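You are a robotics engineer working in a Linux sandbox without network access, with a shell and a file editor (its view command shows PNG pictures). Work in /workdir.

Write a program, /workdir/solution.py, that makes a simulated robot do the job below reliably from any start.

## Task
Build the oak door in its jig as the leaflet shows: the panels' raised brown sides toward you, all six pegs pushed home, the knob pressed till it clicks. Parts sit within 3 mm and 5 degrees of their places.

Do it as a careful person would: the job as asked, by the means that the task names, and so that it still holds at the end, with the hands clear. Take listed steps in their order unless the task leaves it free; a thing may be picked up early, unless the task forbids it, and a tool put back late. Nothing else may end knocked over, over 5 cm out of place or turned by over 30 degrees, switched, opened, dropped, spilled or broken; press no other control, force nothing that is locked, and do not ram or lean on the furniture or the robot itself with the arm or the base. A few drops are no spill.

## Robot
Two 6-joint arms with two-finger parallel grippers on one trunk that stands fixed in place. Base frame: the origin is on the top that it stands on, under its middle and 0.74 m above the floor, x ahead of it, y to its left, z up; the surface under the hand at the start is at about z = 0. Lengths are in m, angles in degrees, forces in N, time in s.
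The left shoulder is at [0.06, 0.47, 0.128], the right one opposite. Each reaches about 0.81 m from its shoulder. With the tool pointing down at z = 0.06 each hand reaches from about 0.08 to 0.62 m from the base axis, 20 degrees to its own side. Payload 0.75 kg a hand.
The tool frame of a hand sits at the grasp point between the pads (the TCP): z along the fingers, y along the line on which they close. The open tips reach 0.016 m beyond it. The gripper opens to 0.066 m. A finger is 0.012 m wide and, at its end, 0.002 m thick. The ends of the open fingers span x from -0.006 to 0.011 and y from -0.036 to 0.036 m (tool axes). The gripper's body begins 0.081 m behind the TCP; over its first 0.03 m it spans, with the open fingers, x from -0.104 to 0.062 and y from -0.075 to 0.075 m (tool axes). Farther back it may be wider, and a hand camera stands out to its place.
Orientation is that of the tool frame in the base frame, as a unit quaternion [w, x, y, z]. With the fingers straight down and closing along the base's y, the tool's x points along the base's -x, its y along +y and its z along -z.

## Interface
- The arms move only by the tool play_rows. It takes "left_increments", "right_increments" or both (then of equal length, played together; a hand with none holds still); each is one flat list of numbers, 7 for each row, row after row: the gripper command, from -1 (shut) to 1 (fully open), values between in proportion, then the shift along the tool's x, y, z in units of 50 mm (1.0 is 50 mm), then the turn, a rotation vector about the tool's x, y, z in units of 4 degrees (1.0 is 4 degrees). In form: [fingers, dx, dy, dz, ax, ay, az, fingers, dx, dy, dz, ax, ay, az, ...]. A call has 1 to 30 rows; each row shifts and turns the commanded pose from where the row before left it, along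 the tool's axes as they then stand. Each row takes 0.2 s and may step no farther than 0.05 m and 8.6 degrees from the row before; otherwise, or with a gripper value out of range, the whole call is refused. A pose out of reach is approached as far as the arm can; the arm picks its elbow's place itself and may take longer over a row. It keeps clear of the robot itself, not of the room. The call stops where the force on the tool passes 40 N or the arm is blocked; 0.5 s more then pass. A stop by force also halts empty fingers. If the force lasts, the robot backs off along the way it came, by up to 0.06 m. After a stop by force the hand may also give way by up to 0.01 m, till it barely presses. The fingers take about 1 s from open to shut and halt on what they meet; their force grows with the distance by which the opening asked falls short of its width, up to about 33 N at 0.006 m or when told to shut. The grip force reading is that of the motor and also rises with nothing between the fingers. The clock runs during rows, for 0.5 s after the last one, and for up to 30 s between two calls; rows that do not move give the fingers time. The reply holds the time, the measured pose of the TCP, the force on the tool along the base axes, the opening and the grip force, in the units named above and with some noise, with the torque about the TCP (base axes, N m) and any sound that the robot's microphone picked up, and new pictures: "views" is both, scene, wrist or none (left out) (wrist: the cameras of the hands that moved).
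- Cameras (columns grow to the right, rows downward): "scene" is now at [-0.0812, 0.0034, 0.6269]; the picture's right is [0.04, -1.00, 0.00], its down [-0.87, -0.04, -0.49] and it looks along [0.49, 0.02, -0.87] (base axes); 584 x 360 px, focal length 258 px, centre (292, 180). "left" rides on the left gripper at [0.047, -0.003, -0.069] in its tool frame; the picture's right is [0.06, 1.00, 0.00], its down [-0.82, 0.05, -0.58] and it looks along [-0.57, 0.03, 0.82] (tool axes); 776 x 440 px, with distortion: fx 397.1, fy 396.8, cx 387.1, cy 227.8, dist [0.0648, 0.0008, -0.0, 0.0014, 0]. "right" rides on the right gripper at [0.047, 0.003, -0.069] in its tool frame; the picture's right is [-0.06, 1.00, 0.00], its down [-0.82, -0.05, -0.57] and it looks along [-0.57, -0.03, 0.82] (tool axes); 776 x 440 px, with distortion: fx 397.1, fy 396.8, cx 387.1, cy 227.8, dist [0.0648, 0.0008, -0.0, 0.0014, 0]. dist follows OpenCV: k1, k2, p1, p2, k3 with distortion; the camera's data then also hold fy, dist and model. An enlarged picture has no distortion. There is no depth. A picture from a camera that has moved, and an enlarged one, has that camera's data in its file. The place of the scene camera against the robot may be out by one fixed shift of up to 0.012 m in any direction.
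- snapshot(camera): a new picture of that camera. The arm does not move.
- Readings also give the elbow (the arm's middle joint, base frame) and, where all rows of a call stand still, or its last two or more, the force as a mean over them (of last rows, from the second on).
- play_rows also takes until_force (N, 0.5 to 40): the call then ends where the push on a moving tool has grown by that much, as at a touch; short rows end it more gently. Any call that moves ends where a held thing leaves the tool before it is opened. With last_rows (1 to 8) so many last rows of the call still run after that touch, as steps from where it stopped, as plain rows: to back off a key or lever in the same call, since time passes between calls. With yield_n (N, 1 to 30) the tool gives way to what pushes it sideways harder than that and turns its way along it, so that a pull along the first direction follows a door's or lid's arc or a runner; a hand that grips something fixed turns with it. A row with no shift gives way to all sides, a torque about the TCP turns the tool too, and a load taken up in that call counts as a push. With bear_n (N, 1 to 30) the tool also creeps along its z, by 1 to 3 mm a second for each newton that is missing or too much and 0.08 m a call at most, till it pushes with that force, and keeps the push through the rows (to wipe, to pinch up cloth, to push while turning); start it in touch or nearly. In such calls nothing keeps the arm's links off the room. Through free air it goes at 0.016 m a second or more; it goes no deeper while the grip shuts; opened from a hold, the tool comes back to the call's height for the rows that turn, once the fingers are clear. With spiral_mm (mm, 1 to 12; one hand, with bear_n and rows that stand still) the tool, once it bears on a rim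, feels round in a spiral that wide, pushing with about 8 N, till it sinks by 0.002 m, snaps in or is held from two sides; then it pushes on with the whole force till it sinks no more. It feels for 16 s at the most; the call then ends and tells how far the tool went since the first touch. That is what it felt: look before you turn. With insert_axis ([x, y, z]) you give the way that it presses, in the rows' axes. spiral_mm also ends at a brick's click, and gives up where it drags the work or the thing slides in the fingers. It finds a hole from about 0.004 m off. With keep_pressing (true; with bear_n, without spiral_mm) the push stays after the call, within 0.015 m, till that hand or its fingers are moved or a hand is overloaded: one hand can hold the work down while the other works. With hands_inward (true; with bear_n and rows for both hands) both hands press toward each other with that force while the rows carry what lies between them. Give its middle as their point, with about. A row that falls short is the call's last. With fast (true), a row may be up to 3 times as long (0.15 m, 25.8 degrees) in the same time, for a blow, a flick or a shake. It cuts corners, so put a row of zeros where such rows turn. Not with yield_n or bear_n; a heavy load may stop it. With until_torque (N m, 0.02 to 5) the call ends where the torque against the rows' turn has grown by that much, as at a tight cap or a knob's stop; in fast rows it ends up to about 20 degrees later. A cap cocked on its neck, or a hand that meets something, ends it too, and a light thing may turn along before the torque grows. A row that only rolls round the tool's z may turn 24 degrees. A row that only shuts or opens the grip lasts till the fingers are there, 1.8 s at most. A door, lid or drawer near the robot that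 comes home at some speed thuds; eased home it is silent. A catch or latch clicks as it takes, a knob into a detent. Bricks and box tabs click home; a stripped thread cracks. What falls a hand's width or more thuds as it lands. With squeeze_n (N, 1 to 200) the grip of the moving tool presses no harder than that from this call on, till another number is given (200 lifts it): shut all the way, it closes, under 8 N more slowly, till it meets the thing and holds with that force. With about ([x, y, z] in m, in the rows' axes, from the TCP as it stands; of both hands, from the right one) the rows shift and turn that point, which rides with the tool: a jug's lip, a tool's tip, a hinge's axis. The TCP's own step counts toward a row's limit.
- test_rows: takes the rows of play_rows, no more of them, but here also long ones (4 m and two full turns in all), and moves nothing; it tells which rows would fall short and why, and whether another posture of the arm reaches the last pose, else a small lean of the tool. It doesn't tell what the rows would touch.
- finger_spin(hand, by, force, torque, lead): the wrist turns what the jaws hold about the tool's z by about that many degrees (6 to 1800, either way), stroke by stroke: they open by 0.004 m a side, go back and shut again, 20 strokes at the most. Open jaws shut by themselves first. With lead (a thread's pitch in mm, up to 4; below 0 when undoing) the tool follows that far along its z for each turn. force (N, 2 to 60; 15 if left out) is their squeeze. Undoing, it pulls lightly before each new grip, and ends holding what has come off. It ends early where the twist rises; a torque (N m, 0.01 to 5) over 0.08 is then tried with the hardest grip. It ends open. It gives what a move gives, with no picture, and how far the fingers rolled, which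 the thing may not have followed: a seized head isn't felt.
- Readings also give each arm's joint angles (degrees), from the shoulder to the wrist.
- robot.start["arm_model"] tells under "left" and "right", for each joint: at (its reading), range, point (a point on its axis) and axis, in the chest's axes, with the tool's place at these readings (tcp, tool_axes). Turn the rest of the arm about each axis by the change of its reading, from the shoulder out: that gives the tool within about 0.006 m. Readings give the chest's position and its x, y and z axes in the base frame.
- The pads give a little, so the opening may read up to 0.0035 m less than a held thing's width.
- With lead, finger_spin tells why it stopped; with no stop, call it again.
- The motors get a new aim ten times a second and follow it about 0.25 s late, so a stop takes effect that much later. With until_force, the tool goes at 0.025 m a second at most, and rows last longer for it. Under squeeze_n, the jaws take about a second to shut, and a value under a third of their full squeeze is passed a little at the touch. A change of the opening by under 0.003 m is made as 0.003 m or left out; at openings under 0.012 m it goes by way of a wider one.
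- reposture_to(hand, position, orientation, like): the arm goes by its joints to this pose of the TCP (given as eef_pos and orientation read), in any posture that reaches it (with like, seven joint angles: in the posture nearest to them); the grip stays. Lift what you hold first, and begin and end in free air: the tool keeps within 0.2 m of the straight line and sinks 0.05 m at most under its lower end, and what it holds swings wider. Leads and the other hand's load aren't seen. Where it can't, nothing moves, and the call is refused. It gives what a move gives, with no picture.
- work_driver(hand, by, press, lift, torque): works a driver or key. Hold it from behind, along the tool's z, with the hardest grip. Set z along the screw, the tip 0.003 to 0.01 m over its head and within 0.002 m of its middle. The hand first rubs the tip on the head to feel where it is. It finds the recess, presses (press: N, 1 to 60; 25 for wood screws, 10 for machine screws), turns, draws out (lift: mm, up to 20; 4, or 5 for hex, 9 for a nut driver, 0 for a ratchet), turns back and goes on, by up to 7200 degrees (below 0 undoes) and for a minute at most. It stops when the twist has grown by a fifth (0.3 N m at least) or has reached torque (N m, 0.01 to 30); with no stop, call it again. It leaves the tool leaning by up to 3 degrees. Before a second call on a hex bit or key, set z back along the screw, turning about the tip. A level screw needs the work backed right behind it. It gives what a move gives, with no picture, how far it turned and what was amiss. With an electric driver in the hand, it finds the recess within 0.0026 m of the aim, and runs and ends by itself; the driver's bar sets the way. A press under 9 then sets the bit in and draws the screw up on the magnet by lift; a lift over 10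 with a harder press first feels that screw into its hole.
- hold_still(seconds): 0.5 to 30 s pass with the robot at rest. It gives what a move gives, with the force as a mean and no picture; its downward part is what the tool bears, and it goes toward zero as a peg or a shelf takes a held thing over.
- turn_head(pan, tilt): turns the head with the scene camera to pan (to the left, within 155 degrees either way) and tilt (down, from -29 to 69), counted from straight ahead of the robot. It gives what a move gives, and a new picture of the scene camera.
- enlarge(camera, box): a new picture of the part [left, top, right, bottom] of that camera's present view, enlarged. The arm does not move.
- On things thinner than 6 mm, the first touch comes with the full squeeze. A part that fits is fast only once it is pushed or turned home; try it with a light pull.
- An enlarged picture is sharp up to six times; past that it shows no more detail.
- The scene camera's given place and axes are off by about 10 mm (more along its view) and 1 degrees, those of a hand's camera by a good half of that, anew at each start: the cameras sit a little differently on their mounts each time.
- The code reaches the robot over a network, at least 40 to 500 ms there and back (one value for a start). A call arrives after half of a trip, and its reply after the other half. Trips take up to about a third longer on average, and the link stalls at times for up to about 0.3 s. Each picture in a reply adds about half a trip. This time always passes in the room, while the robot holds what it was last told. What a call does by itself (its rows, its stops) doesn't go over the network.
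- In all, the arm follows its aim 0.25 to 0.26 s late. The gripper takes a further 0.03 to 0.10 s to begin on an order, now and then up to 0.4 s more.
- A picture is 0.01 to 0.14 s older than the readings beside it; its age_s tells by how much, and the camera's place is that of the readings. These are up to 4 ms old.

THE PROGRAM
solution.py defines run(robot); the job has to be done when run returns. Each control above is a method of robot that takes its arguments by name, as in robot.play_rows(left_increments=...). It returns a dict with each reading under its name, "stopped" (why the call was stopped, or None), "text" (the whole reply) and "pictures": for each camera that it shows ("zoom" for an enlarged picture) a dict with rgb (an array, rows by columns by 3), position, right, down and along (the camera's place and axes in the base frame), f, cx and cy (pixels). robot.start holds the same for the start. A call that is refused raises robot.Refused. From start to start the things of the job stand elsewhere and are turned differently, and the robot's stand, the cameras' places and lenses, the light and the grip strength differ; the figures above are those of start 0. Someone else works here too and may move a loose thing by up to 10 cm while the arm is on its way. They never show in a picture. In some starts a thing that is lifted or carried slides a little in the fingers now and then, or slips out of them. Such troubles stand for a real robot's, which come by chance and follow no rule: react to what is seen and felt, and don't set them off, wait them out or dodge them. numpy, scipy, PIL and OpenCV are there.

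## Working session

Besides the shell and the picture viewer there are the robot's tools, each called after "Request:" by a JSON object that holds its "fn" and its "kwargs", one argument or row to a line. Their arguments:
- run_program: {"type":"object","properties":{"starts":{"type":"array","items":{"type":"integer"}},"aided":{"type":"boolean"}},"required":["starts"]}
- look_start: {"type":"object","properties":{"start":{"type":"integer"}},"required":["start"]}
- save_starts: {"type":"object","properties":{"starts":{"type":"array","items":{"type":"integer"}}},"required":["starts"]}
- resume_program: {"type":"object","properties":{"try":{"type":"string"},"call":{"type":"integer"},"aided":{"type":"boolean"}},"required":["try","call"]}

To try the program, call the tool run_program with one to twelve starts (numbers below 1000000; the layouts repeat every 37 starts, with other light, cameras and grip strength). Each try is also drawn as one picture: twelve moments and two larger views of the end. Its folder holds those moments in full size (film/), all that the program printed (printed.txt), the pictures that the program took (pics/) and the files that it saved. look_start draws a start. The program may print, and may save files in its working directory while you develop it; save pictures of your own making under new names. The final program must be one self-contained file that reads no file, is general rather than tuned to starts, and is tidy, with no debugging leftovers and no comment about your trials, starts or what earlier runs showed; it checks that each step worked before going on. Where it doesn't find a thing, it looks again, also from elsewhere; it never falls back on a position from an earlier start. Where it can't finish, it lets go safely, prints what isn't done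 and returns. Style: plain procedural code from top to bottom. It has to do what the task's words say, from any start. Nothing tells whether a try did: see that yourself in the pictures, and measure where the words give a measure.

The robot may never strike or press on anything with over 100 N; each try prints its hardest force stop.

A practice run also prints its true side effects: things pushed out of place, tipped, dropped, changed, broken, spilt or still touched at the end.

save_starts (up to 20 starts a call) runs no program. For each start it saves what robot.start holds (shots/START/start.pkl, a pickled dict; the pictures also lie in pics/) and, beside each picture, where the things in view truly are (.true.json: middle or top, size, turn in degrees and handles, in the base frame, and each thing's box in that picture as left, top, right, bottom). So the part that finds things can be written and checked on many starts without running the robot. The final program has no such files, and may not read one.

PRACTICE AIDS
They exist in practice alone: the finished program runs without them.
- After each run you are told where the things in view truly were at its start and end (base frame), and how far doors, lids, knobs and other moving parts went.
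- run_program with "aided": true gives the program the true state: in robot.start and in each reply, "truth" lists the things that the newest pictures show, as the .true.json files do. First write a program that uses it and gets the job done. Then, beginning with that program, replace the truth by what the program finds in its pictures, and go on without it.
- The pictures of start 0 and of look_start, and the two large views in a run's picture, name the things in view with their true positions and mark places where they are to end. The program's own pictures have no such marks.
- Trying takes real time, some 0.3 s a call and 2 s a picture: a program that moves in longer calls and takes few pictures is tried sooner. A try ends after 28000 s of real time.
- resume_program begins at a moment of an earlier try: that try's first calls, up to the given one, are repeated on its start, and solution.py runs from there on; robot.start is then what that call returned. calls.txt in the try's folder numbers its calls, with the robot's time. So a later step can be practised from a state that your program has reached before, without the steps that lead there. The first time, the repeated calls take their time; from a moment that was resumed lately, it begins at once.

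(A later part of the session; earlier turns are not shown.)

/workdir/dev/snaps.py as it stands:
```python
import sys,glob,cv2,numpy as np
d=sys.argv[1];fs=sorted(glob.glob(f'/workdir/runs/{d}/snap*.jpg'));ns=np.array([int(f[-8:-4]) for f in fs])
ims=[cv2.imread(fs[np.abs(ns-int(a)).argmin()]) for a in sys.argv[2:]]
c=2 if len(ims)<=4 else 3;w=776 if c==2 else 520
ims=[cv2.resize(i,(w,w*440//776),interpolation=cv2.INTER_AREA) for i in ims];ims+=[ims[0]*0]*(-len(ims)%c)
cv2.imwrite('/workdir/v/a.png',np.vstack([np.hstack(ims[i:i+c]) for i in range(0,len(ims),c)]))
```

Request:
{"fn": "run_program", "kwargs": {
  "starts": [7,15,22,13,18,19,21,25,27,29,30,32],
  "aided": true
}}

```text
start 7: the program ran to its end; ended at 1948 s after 1053 calls; force stops 0; side effects: none; picture: runs/028_start7/film.png
truly, at the start (base frame, m): plain door stile middle [0.154, 0.107, 0.023], turned -83.0 degrees; knob stile middle [0.46, 0.17, 0.031], turned -90.0 degrees; end rail middle [0.47, -0.162, 0.01], turned -23.0 degrees; double-grooved rail middle [0.393, -0.202, 0.01], turned -30.0 degrees; end rail middle [0.538, -0.32, 0.011], turned 105.0 degrees; raised door panel middle [0.308, -0.35, 0.08], turned -90.0 degrees; raised door panel middle [0.383, -0.35, 0.08], turned -90.0 degrees; walnut peg middle [0.227, 0.248, 0.03], turned -90.0 degrees; walnut peg middle [0.227, 0.292, 0.03], turned -90.0 degrees; walnut peg middle [0.227, 0.338, 0.03], turned -90.0 degrees; walnut peg middle [0.227, 0.383, 0.03], turned -90.0 degrees; walnut peg middle [0.317, 0.247, 0.03], turned -90.0 degrees; walnut peg middle [0.317, 0.293, 0.03], turned -90.0 degrees; door knob middle [0.306, 0.383, 0.029], turned -90.0 degrees; door leaflet middle [0.624, -0.08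, 0.133], turned -90.0 degrees
truly, at the end (base frame, m): plain door stile middle [0.3, -0.02, 0.035], turned 90.0 degrees; knob stile middle [0.3, -0.02, 0.205], turned -90.0 degrees; end rail middle [0.3, -0.177, 0.12], turned 90.0 degrees; double-grooved rail middle [0.3, -0.019, 0.12], turned -90.0 degrees; end rail middle [0.3, 0.138, 0.12], turned -90.0 degrees; raised door panel middle [0.298, 0.059, 0.119], turned -90.0 degrees; raised door panel middle [0.298, -0.098, 0.119], turned -90.0 degrees; walnut peg middle [0.293, -0.177, 0.04], turned -93.0 degrees; walnut peg middle [0.293, -0.02, 0.04], turned -91.0 degrees; walnut peg middle [0.293, 0.138, 0.04], turned -90.0 degrees; walnut peg middle [0.293, 0.138, 0.199], turned -91.0 degrees; walnut peg middle [0.293, -0.177, 0.199], turned 90.0 degrees; walnut peg middle [0.293, -0.019, 0.199], turned -92.0 degrees; door knob middle [0.283, -0.1, 0.207], turned -90.0 degrees
The door is built.

start 15: the program ran to its end; ended at 2051 s after 979 calls; force stops 0; side effects: none; picture: runs/028_start15/film.png
truly, at the start (base frame, m): plain door stile middle [0.45, 0.27, 0.031], turned -90.0 degrees; knob stile middle [0.51, 0.27, 0.031], turned -90.0 degrees; end rail middle [0.202, 0.038, 0.01], turned -56.0 degrees; double-grooved rail middle [0.456, -0.069, 0.01], turned 170.0 degrees; end rail middle [0.536, -0.045, 0.01], turned 178.0 degrees; raised door panel middle [0.358, -0.25, 0.08], turned -90.0 degrees; raised door panel middle [0.433, -0.25, 0.08], turned -90.0 degrees; walnut peg middle [0.277, 0.348, 0.03], turned -90.0 degrees; walnut peg middle [0.277, 0.392, 0.03], turned -90.0 degrees; walnut peg middle [0.277, 0.438, 0.03], turned -90.0 degrees; walnut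 peg middle [0.277, 0.483, 0.03], turned -90.0 degrees; walnut peg middle [0.367, 0.347, 0.03], turned -90.0 degrees; walnut peg middle [0.367, 0.393, 0.03], turned -90.0 degrees; door knob middle [0.356, 0.483, 0.029], turned -90.0 degrees
truly, at the end (base frame, m): plain door stile middle [0.35, 0.08, 0.035], turned 90.0 degrees; knob stile middle [0.35, 0.08, 0.205], turned -90.0 degrees; end rail middle [0.35, 0.238, 0.12], turned -90.0 degrees; double-grooved rail middle [0.35, 0.08, 0.12], turned -90.0 degrees; end rail middle [0.35, -0.077, 0.12], turned 90.0 degrees; raised door panel middle [0.348, 0.159, 0.119], turned -90.0 degrees; raised door panel middle [0.348, 0.002, 0.119], turned -90.0 degrees; walnut peg middle [0.343, -0.078, 0.199], turned -89.0 degrees; walnut peg middle [0.343, 0.08, 0.04], turned -93.0 degrees; walnut peg middle [0.343, 0.237, 0.199], turned -91.0 degrees; walnut peg middle [0.343, 0.237, 0.04], turned -87.0 degrees; walnut peg middle [0.343, -0.077, 0.04], turned -93.0 degrees; walnut peg middle [0.343, 0.08, 0.199], turned -90.0 degrees; door knob middle [0.333, 0.0, 0.207], turned -90.0 degrees
The door is built.

start 22: the program ran to its end; ended at 2024 s after 1098 calls; force stops 0; side effects: none; picture: runs/028_start22/film.png
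truly, at the start (base frame, m): plain door stile middle [0.4, 0.22, 0.031], turned -90.0 degrees; knob stile middle [0.46, 0.22, 0.031], turned -90.0 degrees; end rail middle [0.342, -0.194, 0.023], turned 91.0 degrees; double-grooved rail middle [0.183, 0.053, 0.01], turned -7.0 degrees; end rail middle [0.453, -0.16, 0.01], turned 13.0 degrees; raised door panel middle [0.308, -0.3, 0.08], turned -90.0 degrees; raised door panel middle [0.383, -0.3, 0.08], turned -90.0 degrees; walnut peg middle [0.227, 0.298, 0.03], turned -90.0 degrees; walnut peg middle [0.227, 0.342, 0.03], turned -90.0 degrees; walnut peg middle [0.227, 0.388, 0.03], turned -90.0 degrees; walnut peg middle [0.227, 0.433, 0.03], turned -90.0 degrees; walnut peg middle [0.317, 0.297, 0.03], turned -90.0 degrees; walnut peg middle [0.317, 0.343, 0.03], turned -90.0 degrees; door knob middle [0.306, 0.433, 0.029], turned -90.0 degrees; door leaflet middle [0.628, -0.02, 0.133], turned -90.0 degrees
truly, at the end (base frame, m): plain door stile middle [0.3, 0.031, 0.035], turned 90.0 degrees; knob stile middle [0.3, 0.031, 0.205], turned -90.0 degrees; end rail middle [0.3, 0.188, 0.12], turned -90.0 degrees; double-grooved rail middle [0.3, 0.031, 0.12], turned 90.0 degrees; end rail middle [0.3, -0.127, 0.12], turned 90.0 degrees; raised door panel middle [0.298, 0.11, 0.119], turned -90.0 degrees; raised door panel middle [0.298, -0.047, 0.119], turned -90.0 degrees; walnut peg middle [0.292, -0.126, 0.199], turned 100.0 degrees; walnut peg middle [0.293, 0.031, 0.04], turned -93.0 degrees; walnut peg middle [0.293, 0.188, 0.04], turned -89.0 degrees; walnut peg middle [0.292, 0.189, 0.199], turned -90.0 degrees; walnut peg middle [0.293, -0.127, 0.04], turned -92.0 degrees; walnut peg middle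 [0.293, 0.031, 0.199], turned -90.0 degrees; door knob middle [0.283, -0.049, 0.207], turned -90.0 degrees
Setback: the left arm was held back
The door is built.

start 13: the program ran to its end; ended at 1862 s after 975 calls; force stops 0; side effects: none; picture: runs/028_start13/film.png
truly, at the start (base frame, m): plain door stile middle [0.4, 0.22, 0.031], turned -90.0 degrees; knob stile middle [0.46, 0.22, 0.031], turned -90.0 degrees; end rail middle [0.453, -0.425, 0.01], turned 163.0 degrees; double-grooved rail middle [0.066, -0.292, 0.01], turned -15.0 degrees; end rail middle [0.335, -0.489, 0.01], turned 49.0 degrees; raised door panel middle [0.308, -0.3, 0.08], turned -90.0 degrees; raised door panel middle [0.383, -0.3, 0.08], turned -90.0 degrees; walnut peg middle [0.227, 0.298, 0.03], turned -90.0 degrees; walnut peg middle [0.227, 0.343, 0.03], turned -90.0 degrees; walnut peg middle [0.227, 0.388, 0.03], turned -90.0 degrees; walnut peg middle [0.227, 0.433, 0.03], turned -90.0 degrees; walnut peg middle [0.317, 0.298, 0.03], turned -90.0 degrees; walnut peg middle [0.317, 0.343, 0.03], turned -90.0 degrees; door knob middle [0.306, 0.433, 0.029], turned -90.0 degrees; door leaflet middle [0.592, -0.096, 0.133], turned -93.0 degrees
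truly, at the end (base frame, m): plain door stile middle [0.3, 0.03, 0.035], turned 90.0 degrees; knob stile middle [0.3, 0.03, 0.205], turned -90.0 degrees; end rail middle [0.3, -0.127, 0.12], turned 90.0 degrees; double-grooved rail middle [0.3, 0.03, 0.12], turned 90.0 degrees; end rail middle [0.3, 0.188, 0.12], turned -89.0 degrees; raised door panel middle [0.298, 0.11, 0.119], turned -90.0 degrees; raised door panel middle [0.298, -0.048, 0.119], turned -90.0 degrees; walnut peg middle [0.292, -0.127, 0.199], turned 99.0 degrees; walnut peg middle [0.293, 0.03, 0.04], turned -93.0 degrees; walnut peg middle [0.292, 0.188, 0.04], turned -93.0 degrees; walnut peg middle [0.292, 0.187, 0.199], turned -80.0 degrees; walnut peg middle [0.293, -0.128, 0.04], turned -90.0 degrees; walnut peg middle [0.292, 0.03, 0.199], turned -91.0 degrees; door knob middle [0.283, -0.05, 0.207], turned -90.0 degrees
The door is built.

start 18: the program ran to its end; ended at 2012 s after 1010 calls; force stops 0; side effects: none; picture: runs/028_start18/film.png
truly, at the start (base frame, m): plain door stile middle [0.4, 0.17, 0.031], turned -90.0 degrees; knob stile middle [0.46, 0.17, 0.031], turned -90.0 degrees; end rail middle [0.454, -0.207, 0.01], turned -171.0 degrees; double-grooved rail middle [0.07, -0.267, 0.01], turned 14.0 degrees; end rail middle [0.433, -0.436, 0.01], turned 136.0 degrees; raised door panel middle [0.308, -0.35, 0.08], turned -90.0 degrees; raised door panel middle [0.383, -0.35, 0.08], turned -90.0 degrees; walnut peg middle [0.227, 0.248, 0.03], turned -90.0 degrees; walnut peg middle [0.227, 0.292, 0.03], turned -90.0 degrees; walnut peg middle [0.227, 0.338, 0.03], turned -90.0 degrees; walnut peg middle [0.227, 0.383, 0.03],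 turned -90.0 degrees; walnut peg middle [0.317, 0.247, 0.03], turned -90.0 degrees; walnut peg middle [0.317, 0.293, 0.03], turned -90.0 degrees; door knob middle [0.306, 0.383, 0.029], turned -90.0 degrees; door leaflet middle [0.616, -0.084, 0.133], turned -87.0 degrees
truly, at the end (base frame, m): plain door stile middle [0.3, -0.019, 0.035], turned -90.0 degrees; knob stile middle [0.299, -0.019, 0.205], turned -90.0 degrees; end rail middle [0.3, -0.177, 0.12], turned 90.0 degrees; double-grooved rail middle [0.3, -0.019, 0.12], turned 90.0 degrees; end rail middle [0.3, 0.138, 0.12], turned -90.0 degrees; raised door panel middle [0.298, 0.061, 0.119], turned -90.0 degrees; raised door panel middle [0.298, -0.097, 0.119], turned -90.0 degrees; walnut peg middle [0.293, -0.177, 0.04], turned -93.0 degrees; walnut peg middle [0.293, -0.019, 0.04], turned -91.0 degrees; walnut peg middle [0.292, 0.138, 0.04], turned -95.0 degrees; walnut peg middle [0.293, 0.139, 0.199], turned -98.0 degrees; walnut peg middle [0.292, -0.176, 0.199], turned 91.0 degrees; walnut peg middle [0.292, -0.019, 0.199], turned -90.0 degrees; door knob middle [0.282, -0.099, 0.207], turned -90.0 degrees
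Setback: the right arm was stopped: stopped in row 11 (right hand): the held thing left the tool; the commanded pose is now the measured one
Setback: the peg 1 won't come out
The door is built.

start 19: the program ran to its end; ended at 1983 s after 1085 calls; force stops 0; side effects: none; picture: runs/028_start19/film.png
truly, at the start (base frame, m): plain door stile middle [0.45, 0.32, 0.031], turned -90.0 degrees; knob stile middle [0.51, 0.32, 0.031], turned -90.0 degrees; end rail middle [0.149, 0.144, 0.01], turned 73.0 degrees; double-grooved rail middle [0.192, -0.039, 0.01], turned 163.0 degrees; end rail middle [0.476, -0.094, 0.01], turned -164.0 degrees; raised door panel middle [0.358, -0.2, 0.08], turned -90.0 degrees; raised door panel middle [0.433, -0.2, 0.08], turned -90.0 degrees; walnut peg middle [0.277, 0.398, 0.03], turned -90.0 degrees; walnut peg middle [0.277, 0.442, 0.03], turned -90.0 degrees; walnut peg middle [0.277, 0.488, 0.03], turned -90.0 degrees; walnut peg middle [0.277, 0.533, 0.03], turned -90.0 degrees; walnut peg middle [0.367, 0.397, 0.03], turned -90.0 degrees; walnut peg middle [0.367, 0.443, 0.03], turned -90.0 degrees; door knob middle [0.356, 0.533, 0.029], turned -90.0 degrees
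truly, at the end (base frame, m): plain door stile middle [0.35, 0.13, 0.035], turned 90.0 degrees; knob stile middle [0.35, 0.13, 0.205], turned -90.0 degrees; end rail middle [0.35, 0.288, 0.12], turned -90.0 degrees; double-grooved rail middle [0.35, 0.13, 0.12], turned 90.0 degrees; end rail middle [0.35, -0.027, 0.12], turned 90.0 degrees; raised door panel middle [0.348, 0.209, 0.119], turned -90.0 degrees; raised door panel middle [0.348, 0.051, 0.119], turned -90.0 degrees; walnut peg middle [0.342, -0.027, 0.04], turned -100.0 degrees; walnut peg middle [0.342, 0.288, 0.04], turned -89.0 degrees; walnut peg middle [0.343, 0.287, 0.199], turned -80.0 degrees; walnut peg middle [0.342, -0.028, 0.199], turned -91.0 degrees; walnut peg middle [0.343, 0.129, 0.199], turned -91.0 degrees; door knob middle [0.333, 0.05, 0.207], turned -90.0 degrees
The door is built.

start 21: the program ran to its end; ended at 2327 s after 1186 calls; force stops 0; side effects: none; picture: runs/028_start21/film.png
truly, at the start (base frame, m): plain door stile middle [0.45, 0.32, 0.031], turned -90.0 degrees; knob stile middle [0.51, 0.32, 0.031], turned -90.0 degrees; end rail middle [0.108, -0.177, 0.01], turned 53.0 degrees; double-grooved rail middle [0.14, -0.318, 0.01], turned 90.0 degrees; end rail middle [0.342, 0.124, 0.022], turned 83.0 degrees; raised door panel middle [0.358, -0.2, 0.08], turned -90.0 degrees; raised door panel middle [0.433, -0.2, 0.08], turned -90.0 degrees; walnut peg middle [0.277, 0.398, 0.03], turned -90.0 degrees; walnut peg middle [0.277, 0.443, 0.03], turned -90.0 degrees; walnut peg middle [0.277, 0.488, 0.03], turned -90.0 degrees; walnut peg middle [0.277, 0.533, 0.03], turned -90.0 degrees; walnut peg middle [0.367, 0.398, 0.03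], turned -90.0 degrees; walnut peg middle [0.367, 0.443, 0.03], turned -90.0 degrees; door knob middle [0.356, 0.533, 0.029], turned -90.0 degrees; door leaflet middle [0.668, 0.069, 0.133], turned -92.0 degrees
truly, at the end (base frame, m): plain door stile middle [0.35, 0.13, 0.035], turned 90.0 degrees; knob stile middle [0.349, 0.13, 0.205], turned -90.0 degrees; end rail middle [0.35, 0.287, 0.12], turned -90.0 degrees; double-grooved rail middle [0.35, 0.13, 0.12], turned -90.0 degrees; end rail middle [0.35, -0.027, 0.12], turned 90.0 degrees; raised door panel middle [0.348, 0.209, 0.119], turned -90.0 degrees; raised door panel middle [0.348, 0.052, 0.119], turned -90.0 degrees; walnut peg middle [0.343, -0.027, 0.04], turned -100.0 degrees; walnut peg middle [0.342, 0.129, 0.04], turned -92.0 degrees; walnut peg middle [0.342, 0.288, 0.199], turned -89.0 degrees; walnut peg middle [0.342, 0.288, 0.04], turned -88.0 degrees; walnut peg middle [0.343, -0.028, 0.199], turned -90.0 degrees; walnut peg middle [0.342, 0.129, 0.199], turned -91.0 degrees; door knob middle [0.332, 0.05, 0.207], turned -90.0 degrees
The door is built.

start 25: the program ran to its end; ended at 1905 s after 979 calls; force stops 0; side effects: none; picture: runs/028_start25/film.png
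truly, at the start (base frame, m): plain door stile middle [0.4, 0.07, 0.031], turned -90.0 degrees; knob stile middle [0.46, 0.07, 0.031], turned -90.0 degrees; end rail middle [0.116, -0.195, 0.01], turned 145.0 degrees; double-grooved rail middle [0.507, -0.431, 0.01], turned -107.0 degrees; end rail middle [0.277, -0.606, 0.01], turned 130.0 degrees; raised door panel middle [0.308, -0.45, 0.08], turned -90.0 degrees; raised door panel middle [0.383, -0.45, 0.08], turned -90.0 degrees; walnut peg middle [0.227, 0.148, 0.03], turned -90.0 degrees; walnut peg middle [0.227, 0.192, 0.03], turned -90.0 degrees; walnut peg middle [0.227, 0.238, 0.03], turned -90.0 degrees; walnut peg middle [0.227, 0.283, 0.03], turned -90.0 degrees; walnut peg middle [0.317, 0.147, 0.03], turned -90.0 degrees; walnut peg middle [0.317, 0.193, 0.03], turned -90.0 degrees; door knob middle [0.306, 0.283, 0.029], turned -90.0 degrees; door leaflet middle [0.63, -0.109, 0.133], turned -89.0 degrees
truly, at the end (base frame, m): plain door stile middle [0.3, -0.119, 0.035], turned -90.0 degrees; knob stile middle [0.299, -0.12, 0.205], turned -90.0 degrees; end rail middle [0.3, -0.277, 0.12], turned 90.0 degrees; double-grooved rail middle [0.3, -0.12, 0.12], turned 90.0 degrees; end rail middle [0.3, 0.038, 0.12], turned -90.0 degrees; raised door panel middle [0.298, -0.041, 0.119], turned -90.0 degrees; raised door panel middle [0.298, -0.198, 0.119], turned -90.0 degrees; walnut peg middle [0.292, -0.277, 0.199], turned -93.0 degrees; walnut peg middle [0.293, -0.12, 0.04], turned -91.0 degrees; walnut peg middle [0.293, 0.038, 0.04], turned -88.0 degrees; walnut peg middle [0.292, 0.037, 0.199], turned -91.0 degrees; walnut peg middle [0.293, -0.277, 0.04], turned -93.0 degrees;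 walnut peg middle [0.292, -0.12, 0.199], turned -92.0 degrees; door knob middle [0.282, -0.2, 0.207], turned -90.0 degrees
Setback: the fingers don't find the rail 3 where it was
The door is built.

start 27: the program ran to its end; ended at 2000 s after 988 calls; force stops 0; side effects: none; picture: runs/028_start27/film.png
truly, at the start (base frame, m): plain door stile middle [0.4, 0.07, 0.031], turned -90.0 degrees; knob stile middle [0.46, 0.07, 0.031], turned -90.0 degrees; end rail middle [0.331, -0.548, 0.079], turned -146.0 degrees; double-grooved rail middle [0.177, -0.628, 0.01], turned -77.0 degrees; end rail middle [0.424, -0.294, 0.01], turned 10.0 degrees; raised door panel middle [0.307, -0.449, 0.08], turned -90.0 degrees; raised door panel middle [0.383, -0.45, 0.08], turned -90.0 degrees; walnut peg middle [0.227, 0.148, 0.03], turned -90.0 degrees; walnut peg middle [0.227, 0.192, 0.03], turned -90.0 degrees; walnut peg middle [0.227, 0.238, 0.03], turned -90.0 degrees; walnut peg middle [0.227, 0.283, 0.03], turned -90.0 degrees; walnut peg middle [0.317, 0.147, 0.03], turned -90.0 degrees; walnut peg middle [0.317, 0.193, 0.03], turned -90.0 degrees; door knob middle [0.306, 0.283, 0.029], turned -90.0 degrees; door leaflet middle [0.631, -0.193, 0.133], turned -90.0 degrees
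truly, at the end (base frame, m): plain door stile middle [0.3, -0.119, 0.035], turned -90.0 degrees; knob stile middle [0.299, -0.119, 0.205], turned -90.0 degrees; end rail middle [0.3, -0.277, 0.12], turned 90.0 degrees; double-grooved rail middle [0.3, -0.119, 0.12], turned -90.0 degrees; end rail middle [0.3, 0.038, 0.12], turned -90.0 degrees; raised door panel middle [0.298, -0.04, 0.119], turned -90.0 degrees; raised door panel middle [0.298, -0.197, 0.119], turned -90.0 degrees; walnut peg middle [0.293, -0.277, 0.199], turned -91.0 degrees; walnut peg middle [0.293, -0.119, 0.04], turned -91.0 degrees; walnut peg middle [0.293, 0.038, 0.04], turned -91.0 degrees; walnut peg middle [0.293, 0.038, 0.199], turned -89.0 degrees; walnut peg middle [0.292, -0.277, 0.04], turned -94.0 degrees; walnut peg middle [0.293, -0.119, 0.199], turned -92.0 degrees; door knob middle [0.282, -0.199, 0.207], turned -90.0 degrees
The door is built.

start 29: the program ran to its end; ended at 640 s after 341 calls; force stops 0; side effects: none; picture: runs/028_start29/film.png
truly, at the start (base frame, m): plain door stile middle [0.45, 0.12, 0.031], turned -90.0 degrees; knob stile middle [0.51, 0.12, 0.031], turned -90.0 degrees; end rail middle [0.183, -0.243, 0.02], turned -16.0 degrees; double-grooved rail middle [0.264, -0.254, 0.028], turned -85.0 degrees; end rail middle [0.129, -0.112, 0.01], turned 170.0 degrees; raised door panel middle [0.358, -0.4, 0.08], turned -90.0 degrees; raised door panel middle [0.433, -0.4, 0.08], turned -90.0 degrees; walnut peg middle [0.277, 0.198, 0.03], turned -90.0 degrees; walnut peg middle [0.277, 0.242, 0.03], turned -90.0 degrees; walnut peg middle [0.277, 0.288, 0.03], turned -90.0 degrees; walnut peg middle [0.277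, 0.333, 0.03], turned -90.0 degrees; walnut peg middle [0.367, 0.197, 0.03], turned -90.0 degrees; walnut peg middle [0.367, 0.243, 0.03], turned -90.0 degrees; door knob middle [0.356, 0.333, 0.029], turned -90.0 degrees; door leaflet middle [0.669, -0.092, 0.133], turned -87.0 degrees
truly, at the end (base frame, m): plain door stile middle [0.35, -0.069, 0.035], turned -90.0 degrees; knob stile middle [0.51, 0.12, 0.031], turned -90.0 degrees; end rail middle [0.18, -0.242, 0.01], turned -15.0 degrees; double-grooved rail middle [0.35, -0.069, 0.12], turned -90.0 degrees; end rail middle [0.35, 0.088, 0.12], turned -90.0 degrees; raised door panel middle [0.358, -0.4, 0.08], turned -90.0 degrees; raised door panel middle [0.433, -0.4, 0.08], turned -90.0 degrees; walnut peg middle [0.277, 0.198, 0.03], turned -90.0 degrees; walnut peg middle [0.277, 0.242, 0.03], turned -90.0 degrees; walnut peg middle [0.277, 0.288, 0.03], turned -90.0 degrees; walnut peg middle [0.277, 0.333, 0.03], turned -90.0 degrees; walnut peg middle [0.367, 0.197, 0.03], turned -90.0 degrees; walnut peg middle [0.367, 0.243, 0.03], turned -90.0 degrees; door knob middle [0.356, 0.333, 0.029], turned -90.0 degrees
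Setback: the fingers don't find the rail 1 where it was
Setback: the fingers don't find the rail 1 where it was
Setback: no hand can bring the rail 1 to its place
Setback: no hand can bring the rail 1 to its place
Setback: no hand can bring the rail 1 to its place
Setback: no hand can bring the rail 1 to its place
Setback: no hand can bring the rail 1 to its place
Setback: no hand can bring the rail 1 to its place
Setback: no hand can bring the rail 1 to its place
Setback: no hand can bring the rail 1 to its place
Not done: knob stile, panel 1, panel 2, peg 1, peg 2, peg 3, peg 4, peg 5, peg 6, knob, rail 1

start 30: the program ran to its end; ended at 1864 s after 969 calls; force stops 0; side effects: none; picture: runs/028_start30/film.png
truly, at the start (base frame, m): plain door stile middle [0.4, 0.07, 0.031], turned -90.0 degrees; knob stile middle [0.461, 0.073, 0.031], turned -90.0 degrees; end rail middle [0.18, 0.014, 0.01], turned 6.0 degrees; double-grooved rail middle [0.199, -0.251, 0.01], turned -2.0 degrees; end rail middle [0.129, -0.159, 0.01], turned -78.0 degrees; raised door panel middle [0.308, -0.45, 0.08], turned -90.0 degrees; raised door panel middle [0.383, -0.45, 0.08], turned -90.0 degrees; walnut peg middle [0.227, 0.148, 0.03], turned -90.0 degrees; walnut peg middle [0.227, 0.192, 0.03], turned -90.0 degrees; walnut peg middle [0.227, 0.238, 0.03], turned -90.0 degrees; walnut peg middle [0.227, 0.283, 0.03], turned -90.0 degrees; walnut peg middle [0.317, 0.147, 0.03], turned -90.0 degrees; walnut peg middle [0.317, 0.193, 0.03], turned -90.0 degrees; door knob middle [0.306, 0.283, 0.029], turned -90.0 degrees; door leaflet middle [0.607, -0.202, 0.133], turned -96.0 degrees
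truly, at the end (base frame, m): plain door stile middle [0.3, -0.119, 0.035], turned -90.0 degrees; knob stile middle [0.3, -0.119, 0.205], turned -90.0 degrees; end rail middle [0.3, -0.277, 0.12], turned 90.0 degrees; double-grooved rail middle [0.3, -0.119, 0.12], turned 90.0 degrees; end rail middle [0.3, 0.038, 0.12], turned -90.0 degrees; raised door panel middle [0.298, -0.04, 0.119], turned -90.0 degrees; raised door panel middle [0.298, -0.197, 0.119], turned -90.0 degrees; walnut peg middle [0.293, -0.277, 0.199], turned -93.0 degrees; walnut peg middle [0.293, -0.12, 0.04], turned -91.0 degrees; walnut peg middle [0.293, 0.038, 0.04], turned -89.0 degrees; walnut peg middle [0.293, 0.038, 0.199], turned -91.0 degrees; walnut peg middle [0.293, -0.277, 0.04], turned -93.0 degrees; walnut peg middle [0.293, -0.119, 0.199], turned -92.0 degrees; door knob middle [0.283, -0.199, 0.207], turned -90.0 degrees
The door is built.

start 32: the program ran to its end; ended at 2056 s after 1057 calls; force stops 0; side effects: none; picture: runs/028_start32/film.png
truly, at the start (base frame, m): plain door stile middle [0.45, 0.22, 0.031], turned -90.0 degrees; knob stile middle [0.51, 0.22, 0.031], turned -90.0 degrees; end rail middle [0.487, -0.084, 0.01], turned -17.0 degrees; double-grooved rail middle [0.165, -0.244, 0.01], turned 168.0 degrees; end rail middle [0.489, -0.045, 0.03], turned 82.0 degrees; raised door panel middle [0.358, -0.3, 0.08], turned -90.0 degrees; raised door panel middle [0.433, -0.3, 0.08], turned -90.0 degrees; walnut peg middle [0.277, 0.298, 0.03], turned -90.0 degrees; walnut peg middle [0.277, 0.342, 0.03], turned -90.0 degrees; walnut peg middle [0.277, 0.388, 0.03], turned -90.0 degrees; walnut peg middle [0.277, 0.433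, 0.03], turned -90.0 degrees; walnut peg middle [0.367, 0.297, 0.03], turned -90.0 degrees; walnut peg middle [0.367, 0.343, 0.03], turned -90.0 degrees; door knob middle [0.356, 0.433, 0.029], turned -90.0 degrees; door leaflet middle [0.66, -0.054, 0.133], turned -87.0 degrees
truly, at the end (base frame, m): plain door stile middle [0.35, 0.029, 0.035], turned -90.0 degrees; knob stile middle [0.35, 0.029, 0.205], turned -90.0 degrees; end rail middle [0.35, -0.128, 0.12], turned 90.0 degrees; double-grooved rail middle [0.35, 0.029, 0.12], turned -90.0 degrees; end rail middle [0.35, 0.187, 0.12], turned -90.0 degrees; raised door panel middle [0.348, 0.108, 0.119], turned -90.0 degrees; raised door panel middle [0.348, -0.05, 0.119], turned -90.0 degrees; walnut peg middle [0.342, -0.129, 0.199], turned 99.0 degrees; walnut peg middle [0.343, 0.03, 0.04], turned -93.0 degrees; walnut peg middle [0.342, 0.186, 0.199], turned -91.0 degrees; walnut peg middle [0.343, 0.187, 0.04], turned -91.0 degrees; walnut peg middle [0.342, -0.128, 0.04], turned -92.0 degrees; walnut peg middle [0.343, 0.028, 0.199], turned -90.0 degrees; door knob middle [0.332, -0.051, 0.207], turned -90.0 degrees
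The door is built.
```

```bash
cd /workdir; ./py dev/sumry.py 028 | cut -c1-220 | grep -v "snap $" ; grep -E "PLAN|SETBACK|seek|grooves" runs/028_start29/log.txt | cut -c1-170 | head -50; grep -c "far off" runs/028_start*/log.txt | tr '\n' ' '; grep -h "refused" runs/028_start*/log.txt | wc -l
```

```text
== start7 1052/1947 END n=13 
== start13 974/1860 END n=13 
== start15 978/2044 END n=13 
== start18 1009/2006 END n=13 
== start19 1084/1979 END n=12 
== start21 1185/2326 END n=13 
== start22 1097/2020 END n=13 
== start25 978/1903 END n=13 
== start27 987/1994 END n=13 
== start29 340/580 END n=13 knob s[160, 189, -174] end ra[-170, -16, -110] raised[10, -252, -40] raised[85, -252, -40] walnut[-66, 110, -10] walnut[-66, 154, -10] walnut[-66, 200, -10] walnut[-66, 244, -10] walnut[24, 10
    105 ! fingers don't find the rail 1 where it was | 121 ! fingers don't find the rail 1 where it was | 186 SETBACK no hand can bring the rail 1 to its place | 292 SETBACK no hand can bring the rail 1 to its place | 30
== start30 968/1859 END n=13 
== start32 1056/2050 END n=13 
70/146 seek rail 1 [168 -232 12] [159 -233 21] (np.float32(1.05), 0.85, 406, True)
70/146 seek rail 2 [256 -248 12] [240 -248 28] (np.float32(0.91), 0.82, 203, True)
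70/146 seek rail 3 [104 -120 12] [109 -101 10] (np.float32(1.02), 0.85, 360, True)
70/146 grooves [1 -0 1 1 -0 -0.96] (np.float64(3.96056338028169), ((-1,), (-1, 1), (-1,)))
70/146 PLAN rail 2 right table False 0.98 grip 1 [0 0 0] tool z [-0 0 -1]
99/230 PLAN rail 1 right table False -3.0 grip 1 [0 0 77] tool z [0 0 -1]
105/255 SETBACK the fingers don't find the rail 1 where it was
115/265 PLAN rail 1 right table False -3.48 grip 1 [0 0 -77] tool z [-0 0 -1]
121/292 SETBACK the fingers don't find the rail 1 where it was
131/302 PLAN plain stile left jig False 3.17 grip 0 [0 0 5] tool z [-0.01 -0.5 -0.87]
186/408 SETBACK no hand can bring the rail 1 to its place
193/408 PLAN rail 2 right mortise False 3.98 grip 1 [0 0 0] tool z [1 -0.03 -0]
240/496 PLAN rail 3 right mortise False 3.43 grip 1 [0 0 15] tool z [0.97 -0.03 -0.26]
292/580 SETBACK no hand can bring the rail 1 to its place
300/580 SETBACK no hand can bring the rail 1 to its place
308/580 SETBACK no hand can bring the rail 1 to its place
316/580 SETBACK no hand can bring the rail 1 to its place
324/580 SETBACK no hand can bring the rail 1 to its place
332/580 SETBACK no hand can bring the rail 1 to its place
340/580 SETBACK no hand can bring the rail 1 to its place
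runs/028_start13/log.txt:0 runs/028_start15/log.txt:2 runs/028_start18/log.txt:0 runs/028_start19/log.txt:1 runs/028_start21/log.txt:1 runs/028_start22/log.txt:2 runs/028_start25/log.txt:0 runs/028_start27/log.txt:0 runs/028_start29/log.txt:0 runs/028_start30/log.txt:1 runs/028_start32/log.txt:0 runs/028_start7/log.txt:0 0
```

```bash
cd /workdir; awk -F/ '$1>=68 && $1<=125' runs/028_start29/log.txt | cut -c1-150 | grep -v seek | head -60; ls runs/028_start29/snap* | head -20 | xargs -n1 basename | tr '\n' ' '
```

```text
70/146   fit plain stile 0.95 0.91 1014 [-0.1 0.1 0.2 -0 -0.1 -0] sd [0.1 0.2 0.2 0.1 0.3 0.1]
70/146   fit knob stile 0.89 0.7 474 [-0.2 0 0.3 -0 0.2 -0.1] sd [0.4 0.3 0.4 0.2 0.4 0.1]
70/146   fit panel 1 0.76 0.54 695 [0 -0.3 0.3 -0.1 -0 0] sd [0.1 0.2 0.2 0.2 0.1 0.1]
70/146   fit panel 2 0.84 0.77 526 [-0.1 -0.5 0.4 0.1 -0.3 0.1] sd [0.1 0.2 0.2 0.2 0.1 0.1]
70/146   fit peg 1 0.91 0.91 121 [-0.7 -0.1 -0.1 -0 -0.3 -0.2] sd [0.2 0.4 0.3 0 0.9 0.9]
70/146   fit peg 2 0.96 0.96 123 [-0.2 0.3 -0.1 -0 -0.3 -0.3] sd [0.2 0.3 0.3 0 0.9 0.9]
70/146   fit peg 3 0.81 0.72 137 [-0.4 0.1 -0.1 -0 -0.2 -0.1] sd [0.2 0.3 0.3 0 0.9 0.9]
70/146   fit peg 4 0.92 0.86 135 [-0.6 -0 -0.1 -0 -0.7 -0.2] sd [0.2 0.3 0.3 0 0.9 0.8]
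70/146   fit peg 5 0.92 0.85 152 [-0.6 -0 -0.1 -0 -0.9 -0.3] sd [0.2 0.2 0.3 0 0.8 0.7]
70/146   fit peg 6 0.97 0.93 61 [-0.6 0.1 -0.2 -0 -0.2 -0] sd [0.3 0.3 0.4 0 1 0.8]
70/146   fit knob 0.81 0.76 217 [-0.8 0.2 -0.2 -0 -0.9 -0.3] sd [0.2 0.3 0.3 0 0.8 0.8]
70/146 grooves [1 -0 1 1 -0 -0.96] (np.float64(3.96056338028169), ((-1,), (-1, 1), (-1,)))
70/146 PLAN rail 2 right table False 0.98 grip 1 [0 0 0] tool z [-0 0 -1]
75/187   fit rail 2 0.99 0.85 74 [0.3 -0.3 -0.9 -0.4 -0.3 0.3] sd [0.3 0.2 0.9 0.2 0.8 2.1]
78/191   fit rail 2 0.99 0.95 96 [-0.1 0.2 -0.2 0.1 0.1 0] sd [0.2 0.1 0.5 0.1 0.4 0.8]
80/194   fit rail 2 0.9 0.69 134 [0.3 0.1 -0.3 0.2 -0 0] sd [0.1 0 0.5 0.1 0.2 0.7]
80/194   at grip [-0.1 -1.3 0.3 0.1 0.1 0.1]
82/197   shut 44.2
85/201   fit rail 2 0.79 0.6 252 [-0.1 0.2 -0.7 0 -0.3 -0.1] sd [0.1 0 0.3 0.1 0.1 0.6]
90/211   fit rail 2 0.93 0.75 209 [-0.3 -0 0.1 0.2 0.1 0] sd [0.1 0 0.3 0.1 0.1 0.5]
95/220   fit rail 2 0.92 0.63 149 [2.5 0.3 -0.1 0.2 0.2 -0.3] sd [0.2 0.1 0.5 0.1 0.3 0.7]
99/230 PLAN rail 1 right table False -3.0 grip 1 [0 0 77] tool z [0 0 -1]
104/253   fit rail 1 0.24 0.09 104 [-2.2 1 -1.9 -1.8 0.9 0.5] sd [2 1.1 0.5 0.8 1.2 2.2]
104/253   fit rail 1 0.41 0.17 99 [-4.7 0.5 -7 -5.2 -0.9 -1.6] sd [2.7 0.8 0.5 0.6 1.8 2.7]
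104/253   fit rail 1 0.43 0.18 100 [-0.1 -0.1 -0.1 0.1 0.1 -0.1] sd [1.7 0.7 0.4 0.6 1.2 1.8]
105/255 SETBACK the fingers don't find the rail 1 where it was
115/265   fit plain stile 0.99 0.98 297 [0 -0.2 0 0.1 -0.1 0] sd [0.5 0.5 0.5 0.5 0.6 0.5]
115/265   fit knob stile 0.9 0.82 194 [-0.5 -0.1 -0 -0 0.9 -0] sd [0.5 0.5 0.5 0.5 0.7 0.5]
115/265   fit panel 1 0.87 0.74 103 [-0.5 0.4 -0 0 0.4 -0.1] sd [0.5 0.6 0.5 0.6 0.3 0.4]
115/265   fit panel 2 0.89 0.83 70 [0.1 0.3 0 -0.3 0 -0.4] sd [1 0.7 0.5 0.6 0.8 0.5]
115/265   fit rail 1 0.66 0.58 200 [0.6 0.8 0.5 -0 0.2 -0.4] sd [1.4 0.3 0.4 0.3 1.4 1.3]
115/265   fit rail 2 0.88 0.83 52 [-0.2 0 0 -0.2 -0.3 -0] sd [0.5 0.4 0.4 0.4 0.9 1.4]
115/265   fit rail 3 0.79 0.76 132 [0.1 0.2 0 -0.3 -0.5 0.1] sd [0.5 0.3 0.4 0.5 1.2 1.1]
115/265 PLAN rail 1 right table False -3.48 grip 1 [0 0 -77] tool z [-0 0 -1]
120/290   fit rail 1 0.41 0.27 274 [0.6 0.3 -1.3 3.2 -0.2 1.6] sd [0.5 0.2 0.2 0.1 0.3 1.4]
120/290   fit rail 1 0.55 0.26 264 [3.2 0.7 -6.5 5.8 -1.8 3.6] sd [0.4 0.2 0.2 0.1 0.3 1.8]
120/290   fit rail 1 0.53 0.28 263 [0.1 -0 -0.1 0.1 0.3 0.1] sd [0.4 0.2 0.2 0.1 0.3 1.5]
121/292 SETBACK the fingers don't find the rail 1 where it was
snap0080.jpg snap0084.jpg snap0085.jpg snap0089.jpg snap0090.jpg snap0095.jpg snap0104.jpg snap0120.jpg snap0141.jpg snap0142.jpg snap0146.jpg snap0147.jpg snap0151.jpg snap0152.jpg snap0154.jpg snap0155.jpg snap0174.jpg snap0175.jpg snap0177.jpg snap0178.jpg 
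```

```bash
cd /workdir; ./py dev/snaps.py 028_start29 82 104 120 85; ls runs/028_start29/film | head -3
```

```text
00_0s.png
01_34s.png
02_58s.png
```

View /workdir/v/a.png

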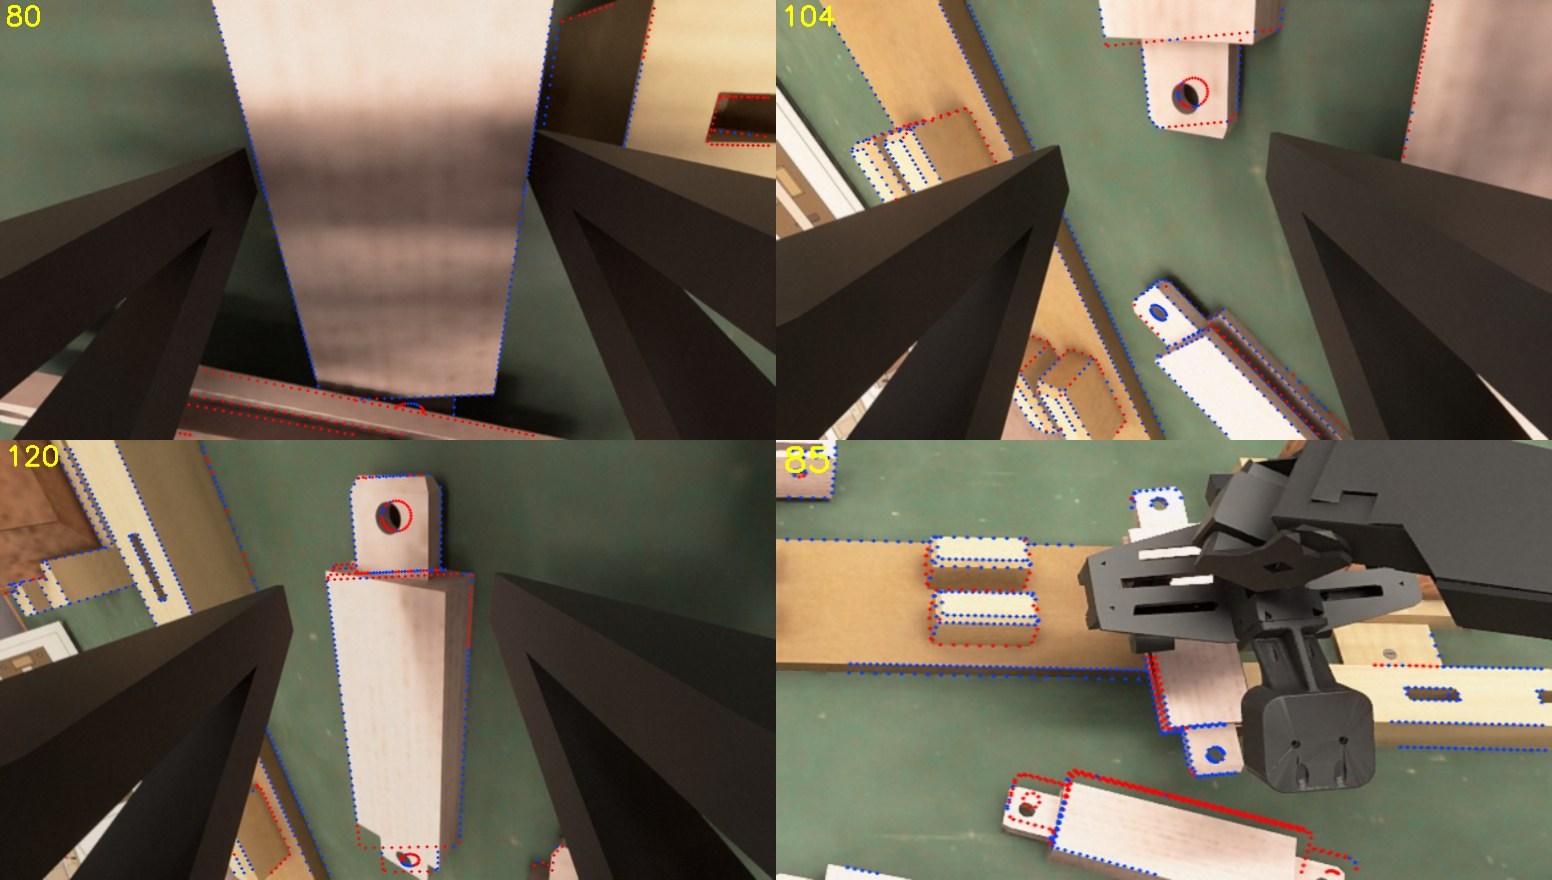

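```bash
cd /workdir; sed -n '/^def judge/,/^def seek/p' src/k_seek.py; sed -n '/^def apart/,/^$/p' src/*.py; grep -h -B3 -A3 "far off" runs/028_start22/log.txt | cut -c1-140; grep -E "PLAN|SETB" runs/028_start18/log.txt | cut -c1-130 | sed -n 5,22p;  grep -E "SETB" -B6 runs/028_start25/log.txt | cut -c1-130
```

```text
def judge(cell, part, T, views, traces):
    """Fit the part from that pose on. Gives the fit, with the pose and how well edges and colours bear it out."""
    extent = part.shape.high - part.shape.low
    spread = np.array([0, 8, 8]) if is_round(part) else np.where(extent == extent.max(), 10, 3)
    put(part, T)
    chosen = best_views(part, scene_of(cell), views, 4)
    fit(chosen, [part], scene_of(cell), [(part, slack(3, spread))], (14, 8), 4 if is_round(part) else 9)
    result = fit(chosen, [part], scene_of(cell), [(part, slack(2, spread / 2))], (4,), 3 if is_round(part) else 6)
    against, fresh, _ = trace_values([t for t in traces if any(t.view is v for v in chosen)], apply(place(part), part.skin * 0.9))
    ranges = [norm(place(view.camera)[:3, 3] - place(part)[:3, 3]) for view in chosen]
    result.pose, result.checked = place(part), len(chosen) >= 2 and (min(ranges) < 0.4 or not is_round(part))
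    result.merit = (result.overall * min(1, result.total / (50 if is_round(part) else 150)) - against.mean()
                    - max(0, 0.6 - (fresh > 0).mean()))
    afloat = box_gaps(boxes_of([t for t in scene_of(cell) if t is not part]), apply(place(part), part.skin), 0.03).min()
    if is_round(part):
        result.merit -= 0.3 * np.clip(afloat / 0.005 - 0.6, 0, 1)
    else:
        result.merit += min(0, result.weakest - 0.4) + max(0, result.weakest - 0.7) * (abs(afloat) < 3 * MM and result.total > 250)
    return result


def seek(cell, part, views, traces, spot):
def apart(part, A, B):
    """How far the corners of the part's box at one pose are from the nearest ones at the other."""
    corners = np.array(corners_of(*zip(part.shape.low, part.shape.high)))
    if is_round(part):
        return norm_rows(apply(A, corners * EX) - apply(B, corners * EX)).max()
    return norm_rows(apply(A, corners)[:, None] - apply(B, corners)).min(1).max()

756/1364  in hole [-4.9 0.8 1.2 -0.4 -1.2 -0.4] lean [0.4 0 0.3 -0 1.4 0.1]
761/1370   fit peg 4 0.89 0.74 73 [-1.9 0.7 -0.5 0 -0.4 -0.4] sd [0.2 0.1 0.7 0 1.4 0.8]
761/1370  seated peg 4 True [-5.9 0.7 -1 0 -3.5 -0.4]
769/1397 far off [-92.13 28.43 111.63 86.59 56.38 8.43] [0.9 5.03 1.28 4.66 -1.68 -4.47]
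770/1398 held back [-92.13 28.43 111.63 86.59 56.38 8.43] [0.9 5.03 1.28 4.66 -1.68 -4.47]
770/1398 SETBACK the left arm was held back
776/1412   fit peg 1 1.0 1.0 40 [-1 0.2 -0.2 0 -0.2 -0.4] sd [0.5 0.4 0.8 0 1.9 1.6]
--
1041/1935   at grip [1.1 0.2 0.8 0.2 0.2 -0.4]
1043/1938   shut 25.0
1045/1940   fit knob 0.7 0.56 114 [-1.2 -0.4 1.1 0.1 1.6 0.4] sd [0.4 0.2 0.6 0 0.8 0.7]
1049/1956 far off [-74.04 28.02 53.88 9.78 78.27 -78.28] [-0.12 0.86 -0.62 0.08 0.44 0.03]
1052/1957   fit knob 0.75 0.56 114 [-0.3 0.3 0.3 -0.2 -0.3 -1] sd [0.4 0.1 0.5 0 0.8 0.7]
1052/1957   wrist [-0.4 -0.5 -0.1 0 -0.1 0.1]
1054/1961   fit knob 0.73 0.6 114 [-0.1 0.3 -0.3 0 -0 0] sd [0.4 0.1 0.4 0 0.7 0.5]
278/613 PLAN rail 3 right mortise False 2.91 grip 1 [0 0 -15] tool z [0.97 -0.01 -0.26]
292/646 SETBACK the right arm was stopped: stopped in row 11 (right hand): the held thing left the tool; the commanded pose is now
306/660 PLAN rail 3 right mortise False 2.85 grip 1 [0 0 -15] tool z [0.97 -0.01 -0.26]
354/760 PLAN panel 1 right bay True 0.66 grip 0 [-1.9 -14 35] tool z [0.01 0.98 -0.17]
440/916 PLAN panel 2 right bay False 3.22 grip 0 [-1.9 0 35] tool z [0 0.41 -0.91]
493/1009 PLAN knob stile left top False 3.12 grip 0 [0 0 5] tool z [-0 -0.5 -0.87]
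542/1088 PLAN peg 1 left hole False 3.52 grip 1 [-10 0 0] tool z [0.54 -0.82 0.22]
558/1127 SETBACK the peg 1 won't come out
569/1138 PLAN peg 1 left hole False 3.43 grip 1 [-10 0 0] tool z [0.54 -0.82 0.22]
621/1250 PLAN peg 2 left hole False 4.12 grip 1 [-10 0 0] tool z [0.75 -0.47 -0.46]
693/1397 PLAN peg 3 left hole False 3.02 grip 1 [-10 0 0] tool z [0.29 -0.25 -0.92]
745/1496 PLAN peg 4 left hole False 3.41 grip 1 [-10 0 0] tool z [0.75 -0.01 -0.66]
817/1642 PLAN peg 5 left hole False 2.05 grip 1 [-10 0 0] tool z [0.66 -0.01 -0.75]
862/1726 PLAN peg 6 left hole False 1.32 grip 1 [-10 0 0] tool z [0.29 -0 -0.96]
916/1813 PLAN knob left table False 2.4 grip 1 [-17.8 0 0] tool z [-0.02 0.15 -0.99]
942/1893 PLAN knob left hole False 3.2 grip 1 [-17.8 0 0] tool z [0.75 -0.66 0]
222/472   fit rail 2 0.93 0.84 232 [-0.2 -0.2 -0.8 0.1 -0 0] sd [0.2 0.1 0.5 0.2 0.3 0.7]
222/472  seated rail 2 True [-0.2 -0.2 -0.8 0.1 -0 0]
226/486 PLAN rail 3 right mortise False 3.92 grip 1 [0 0 15] tool z [0.87 -0 -0.5]
230/498   fit rail 3 0.13 0.02 99 [1.9 1.6 0.5 3 -4 0.7] sd [0.8 0.6 2.2 0.7 1.1 2.2]
230/498   fit rail 3 0.23 0.09 101 [7.3 -3.7 1.3 0.5 -5.4 5.6] sd [1.3 0.6 4.4 0.7 1.8 3.8]
230/498   fit rail 3 0.22 0.11 103 [0 0.1 0.1 -0.5 -0.3 -0.1] sd [0.7 0.4 2.1 0.6 1 2.1]
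231/500 SETBACK the fingers don't find the rail 3 where it was
```

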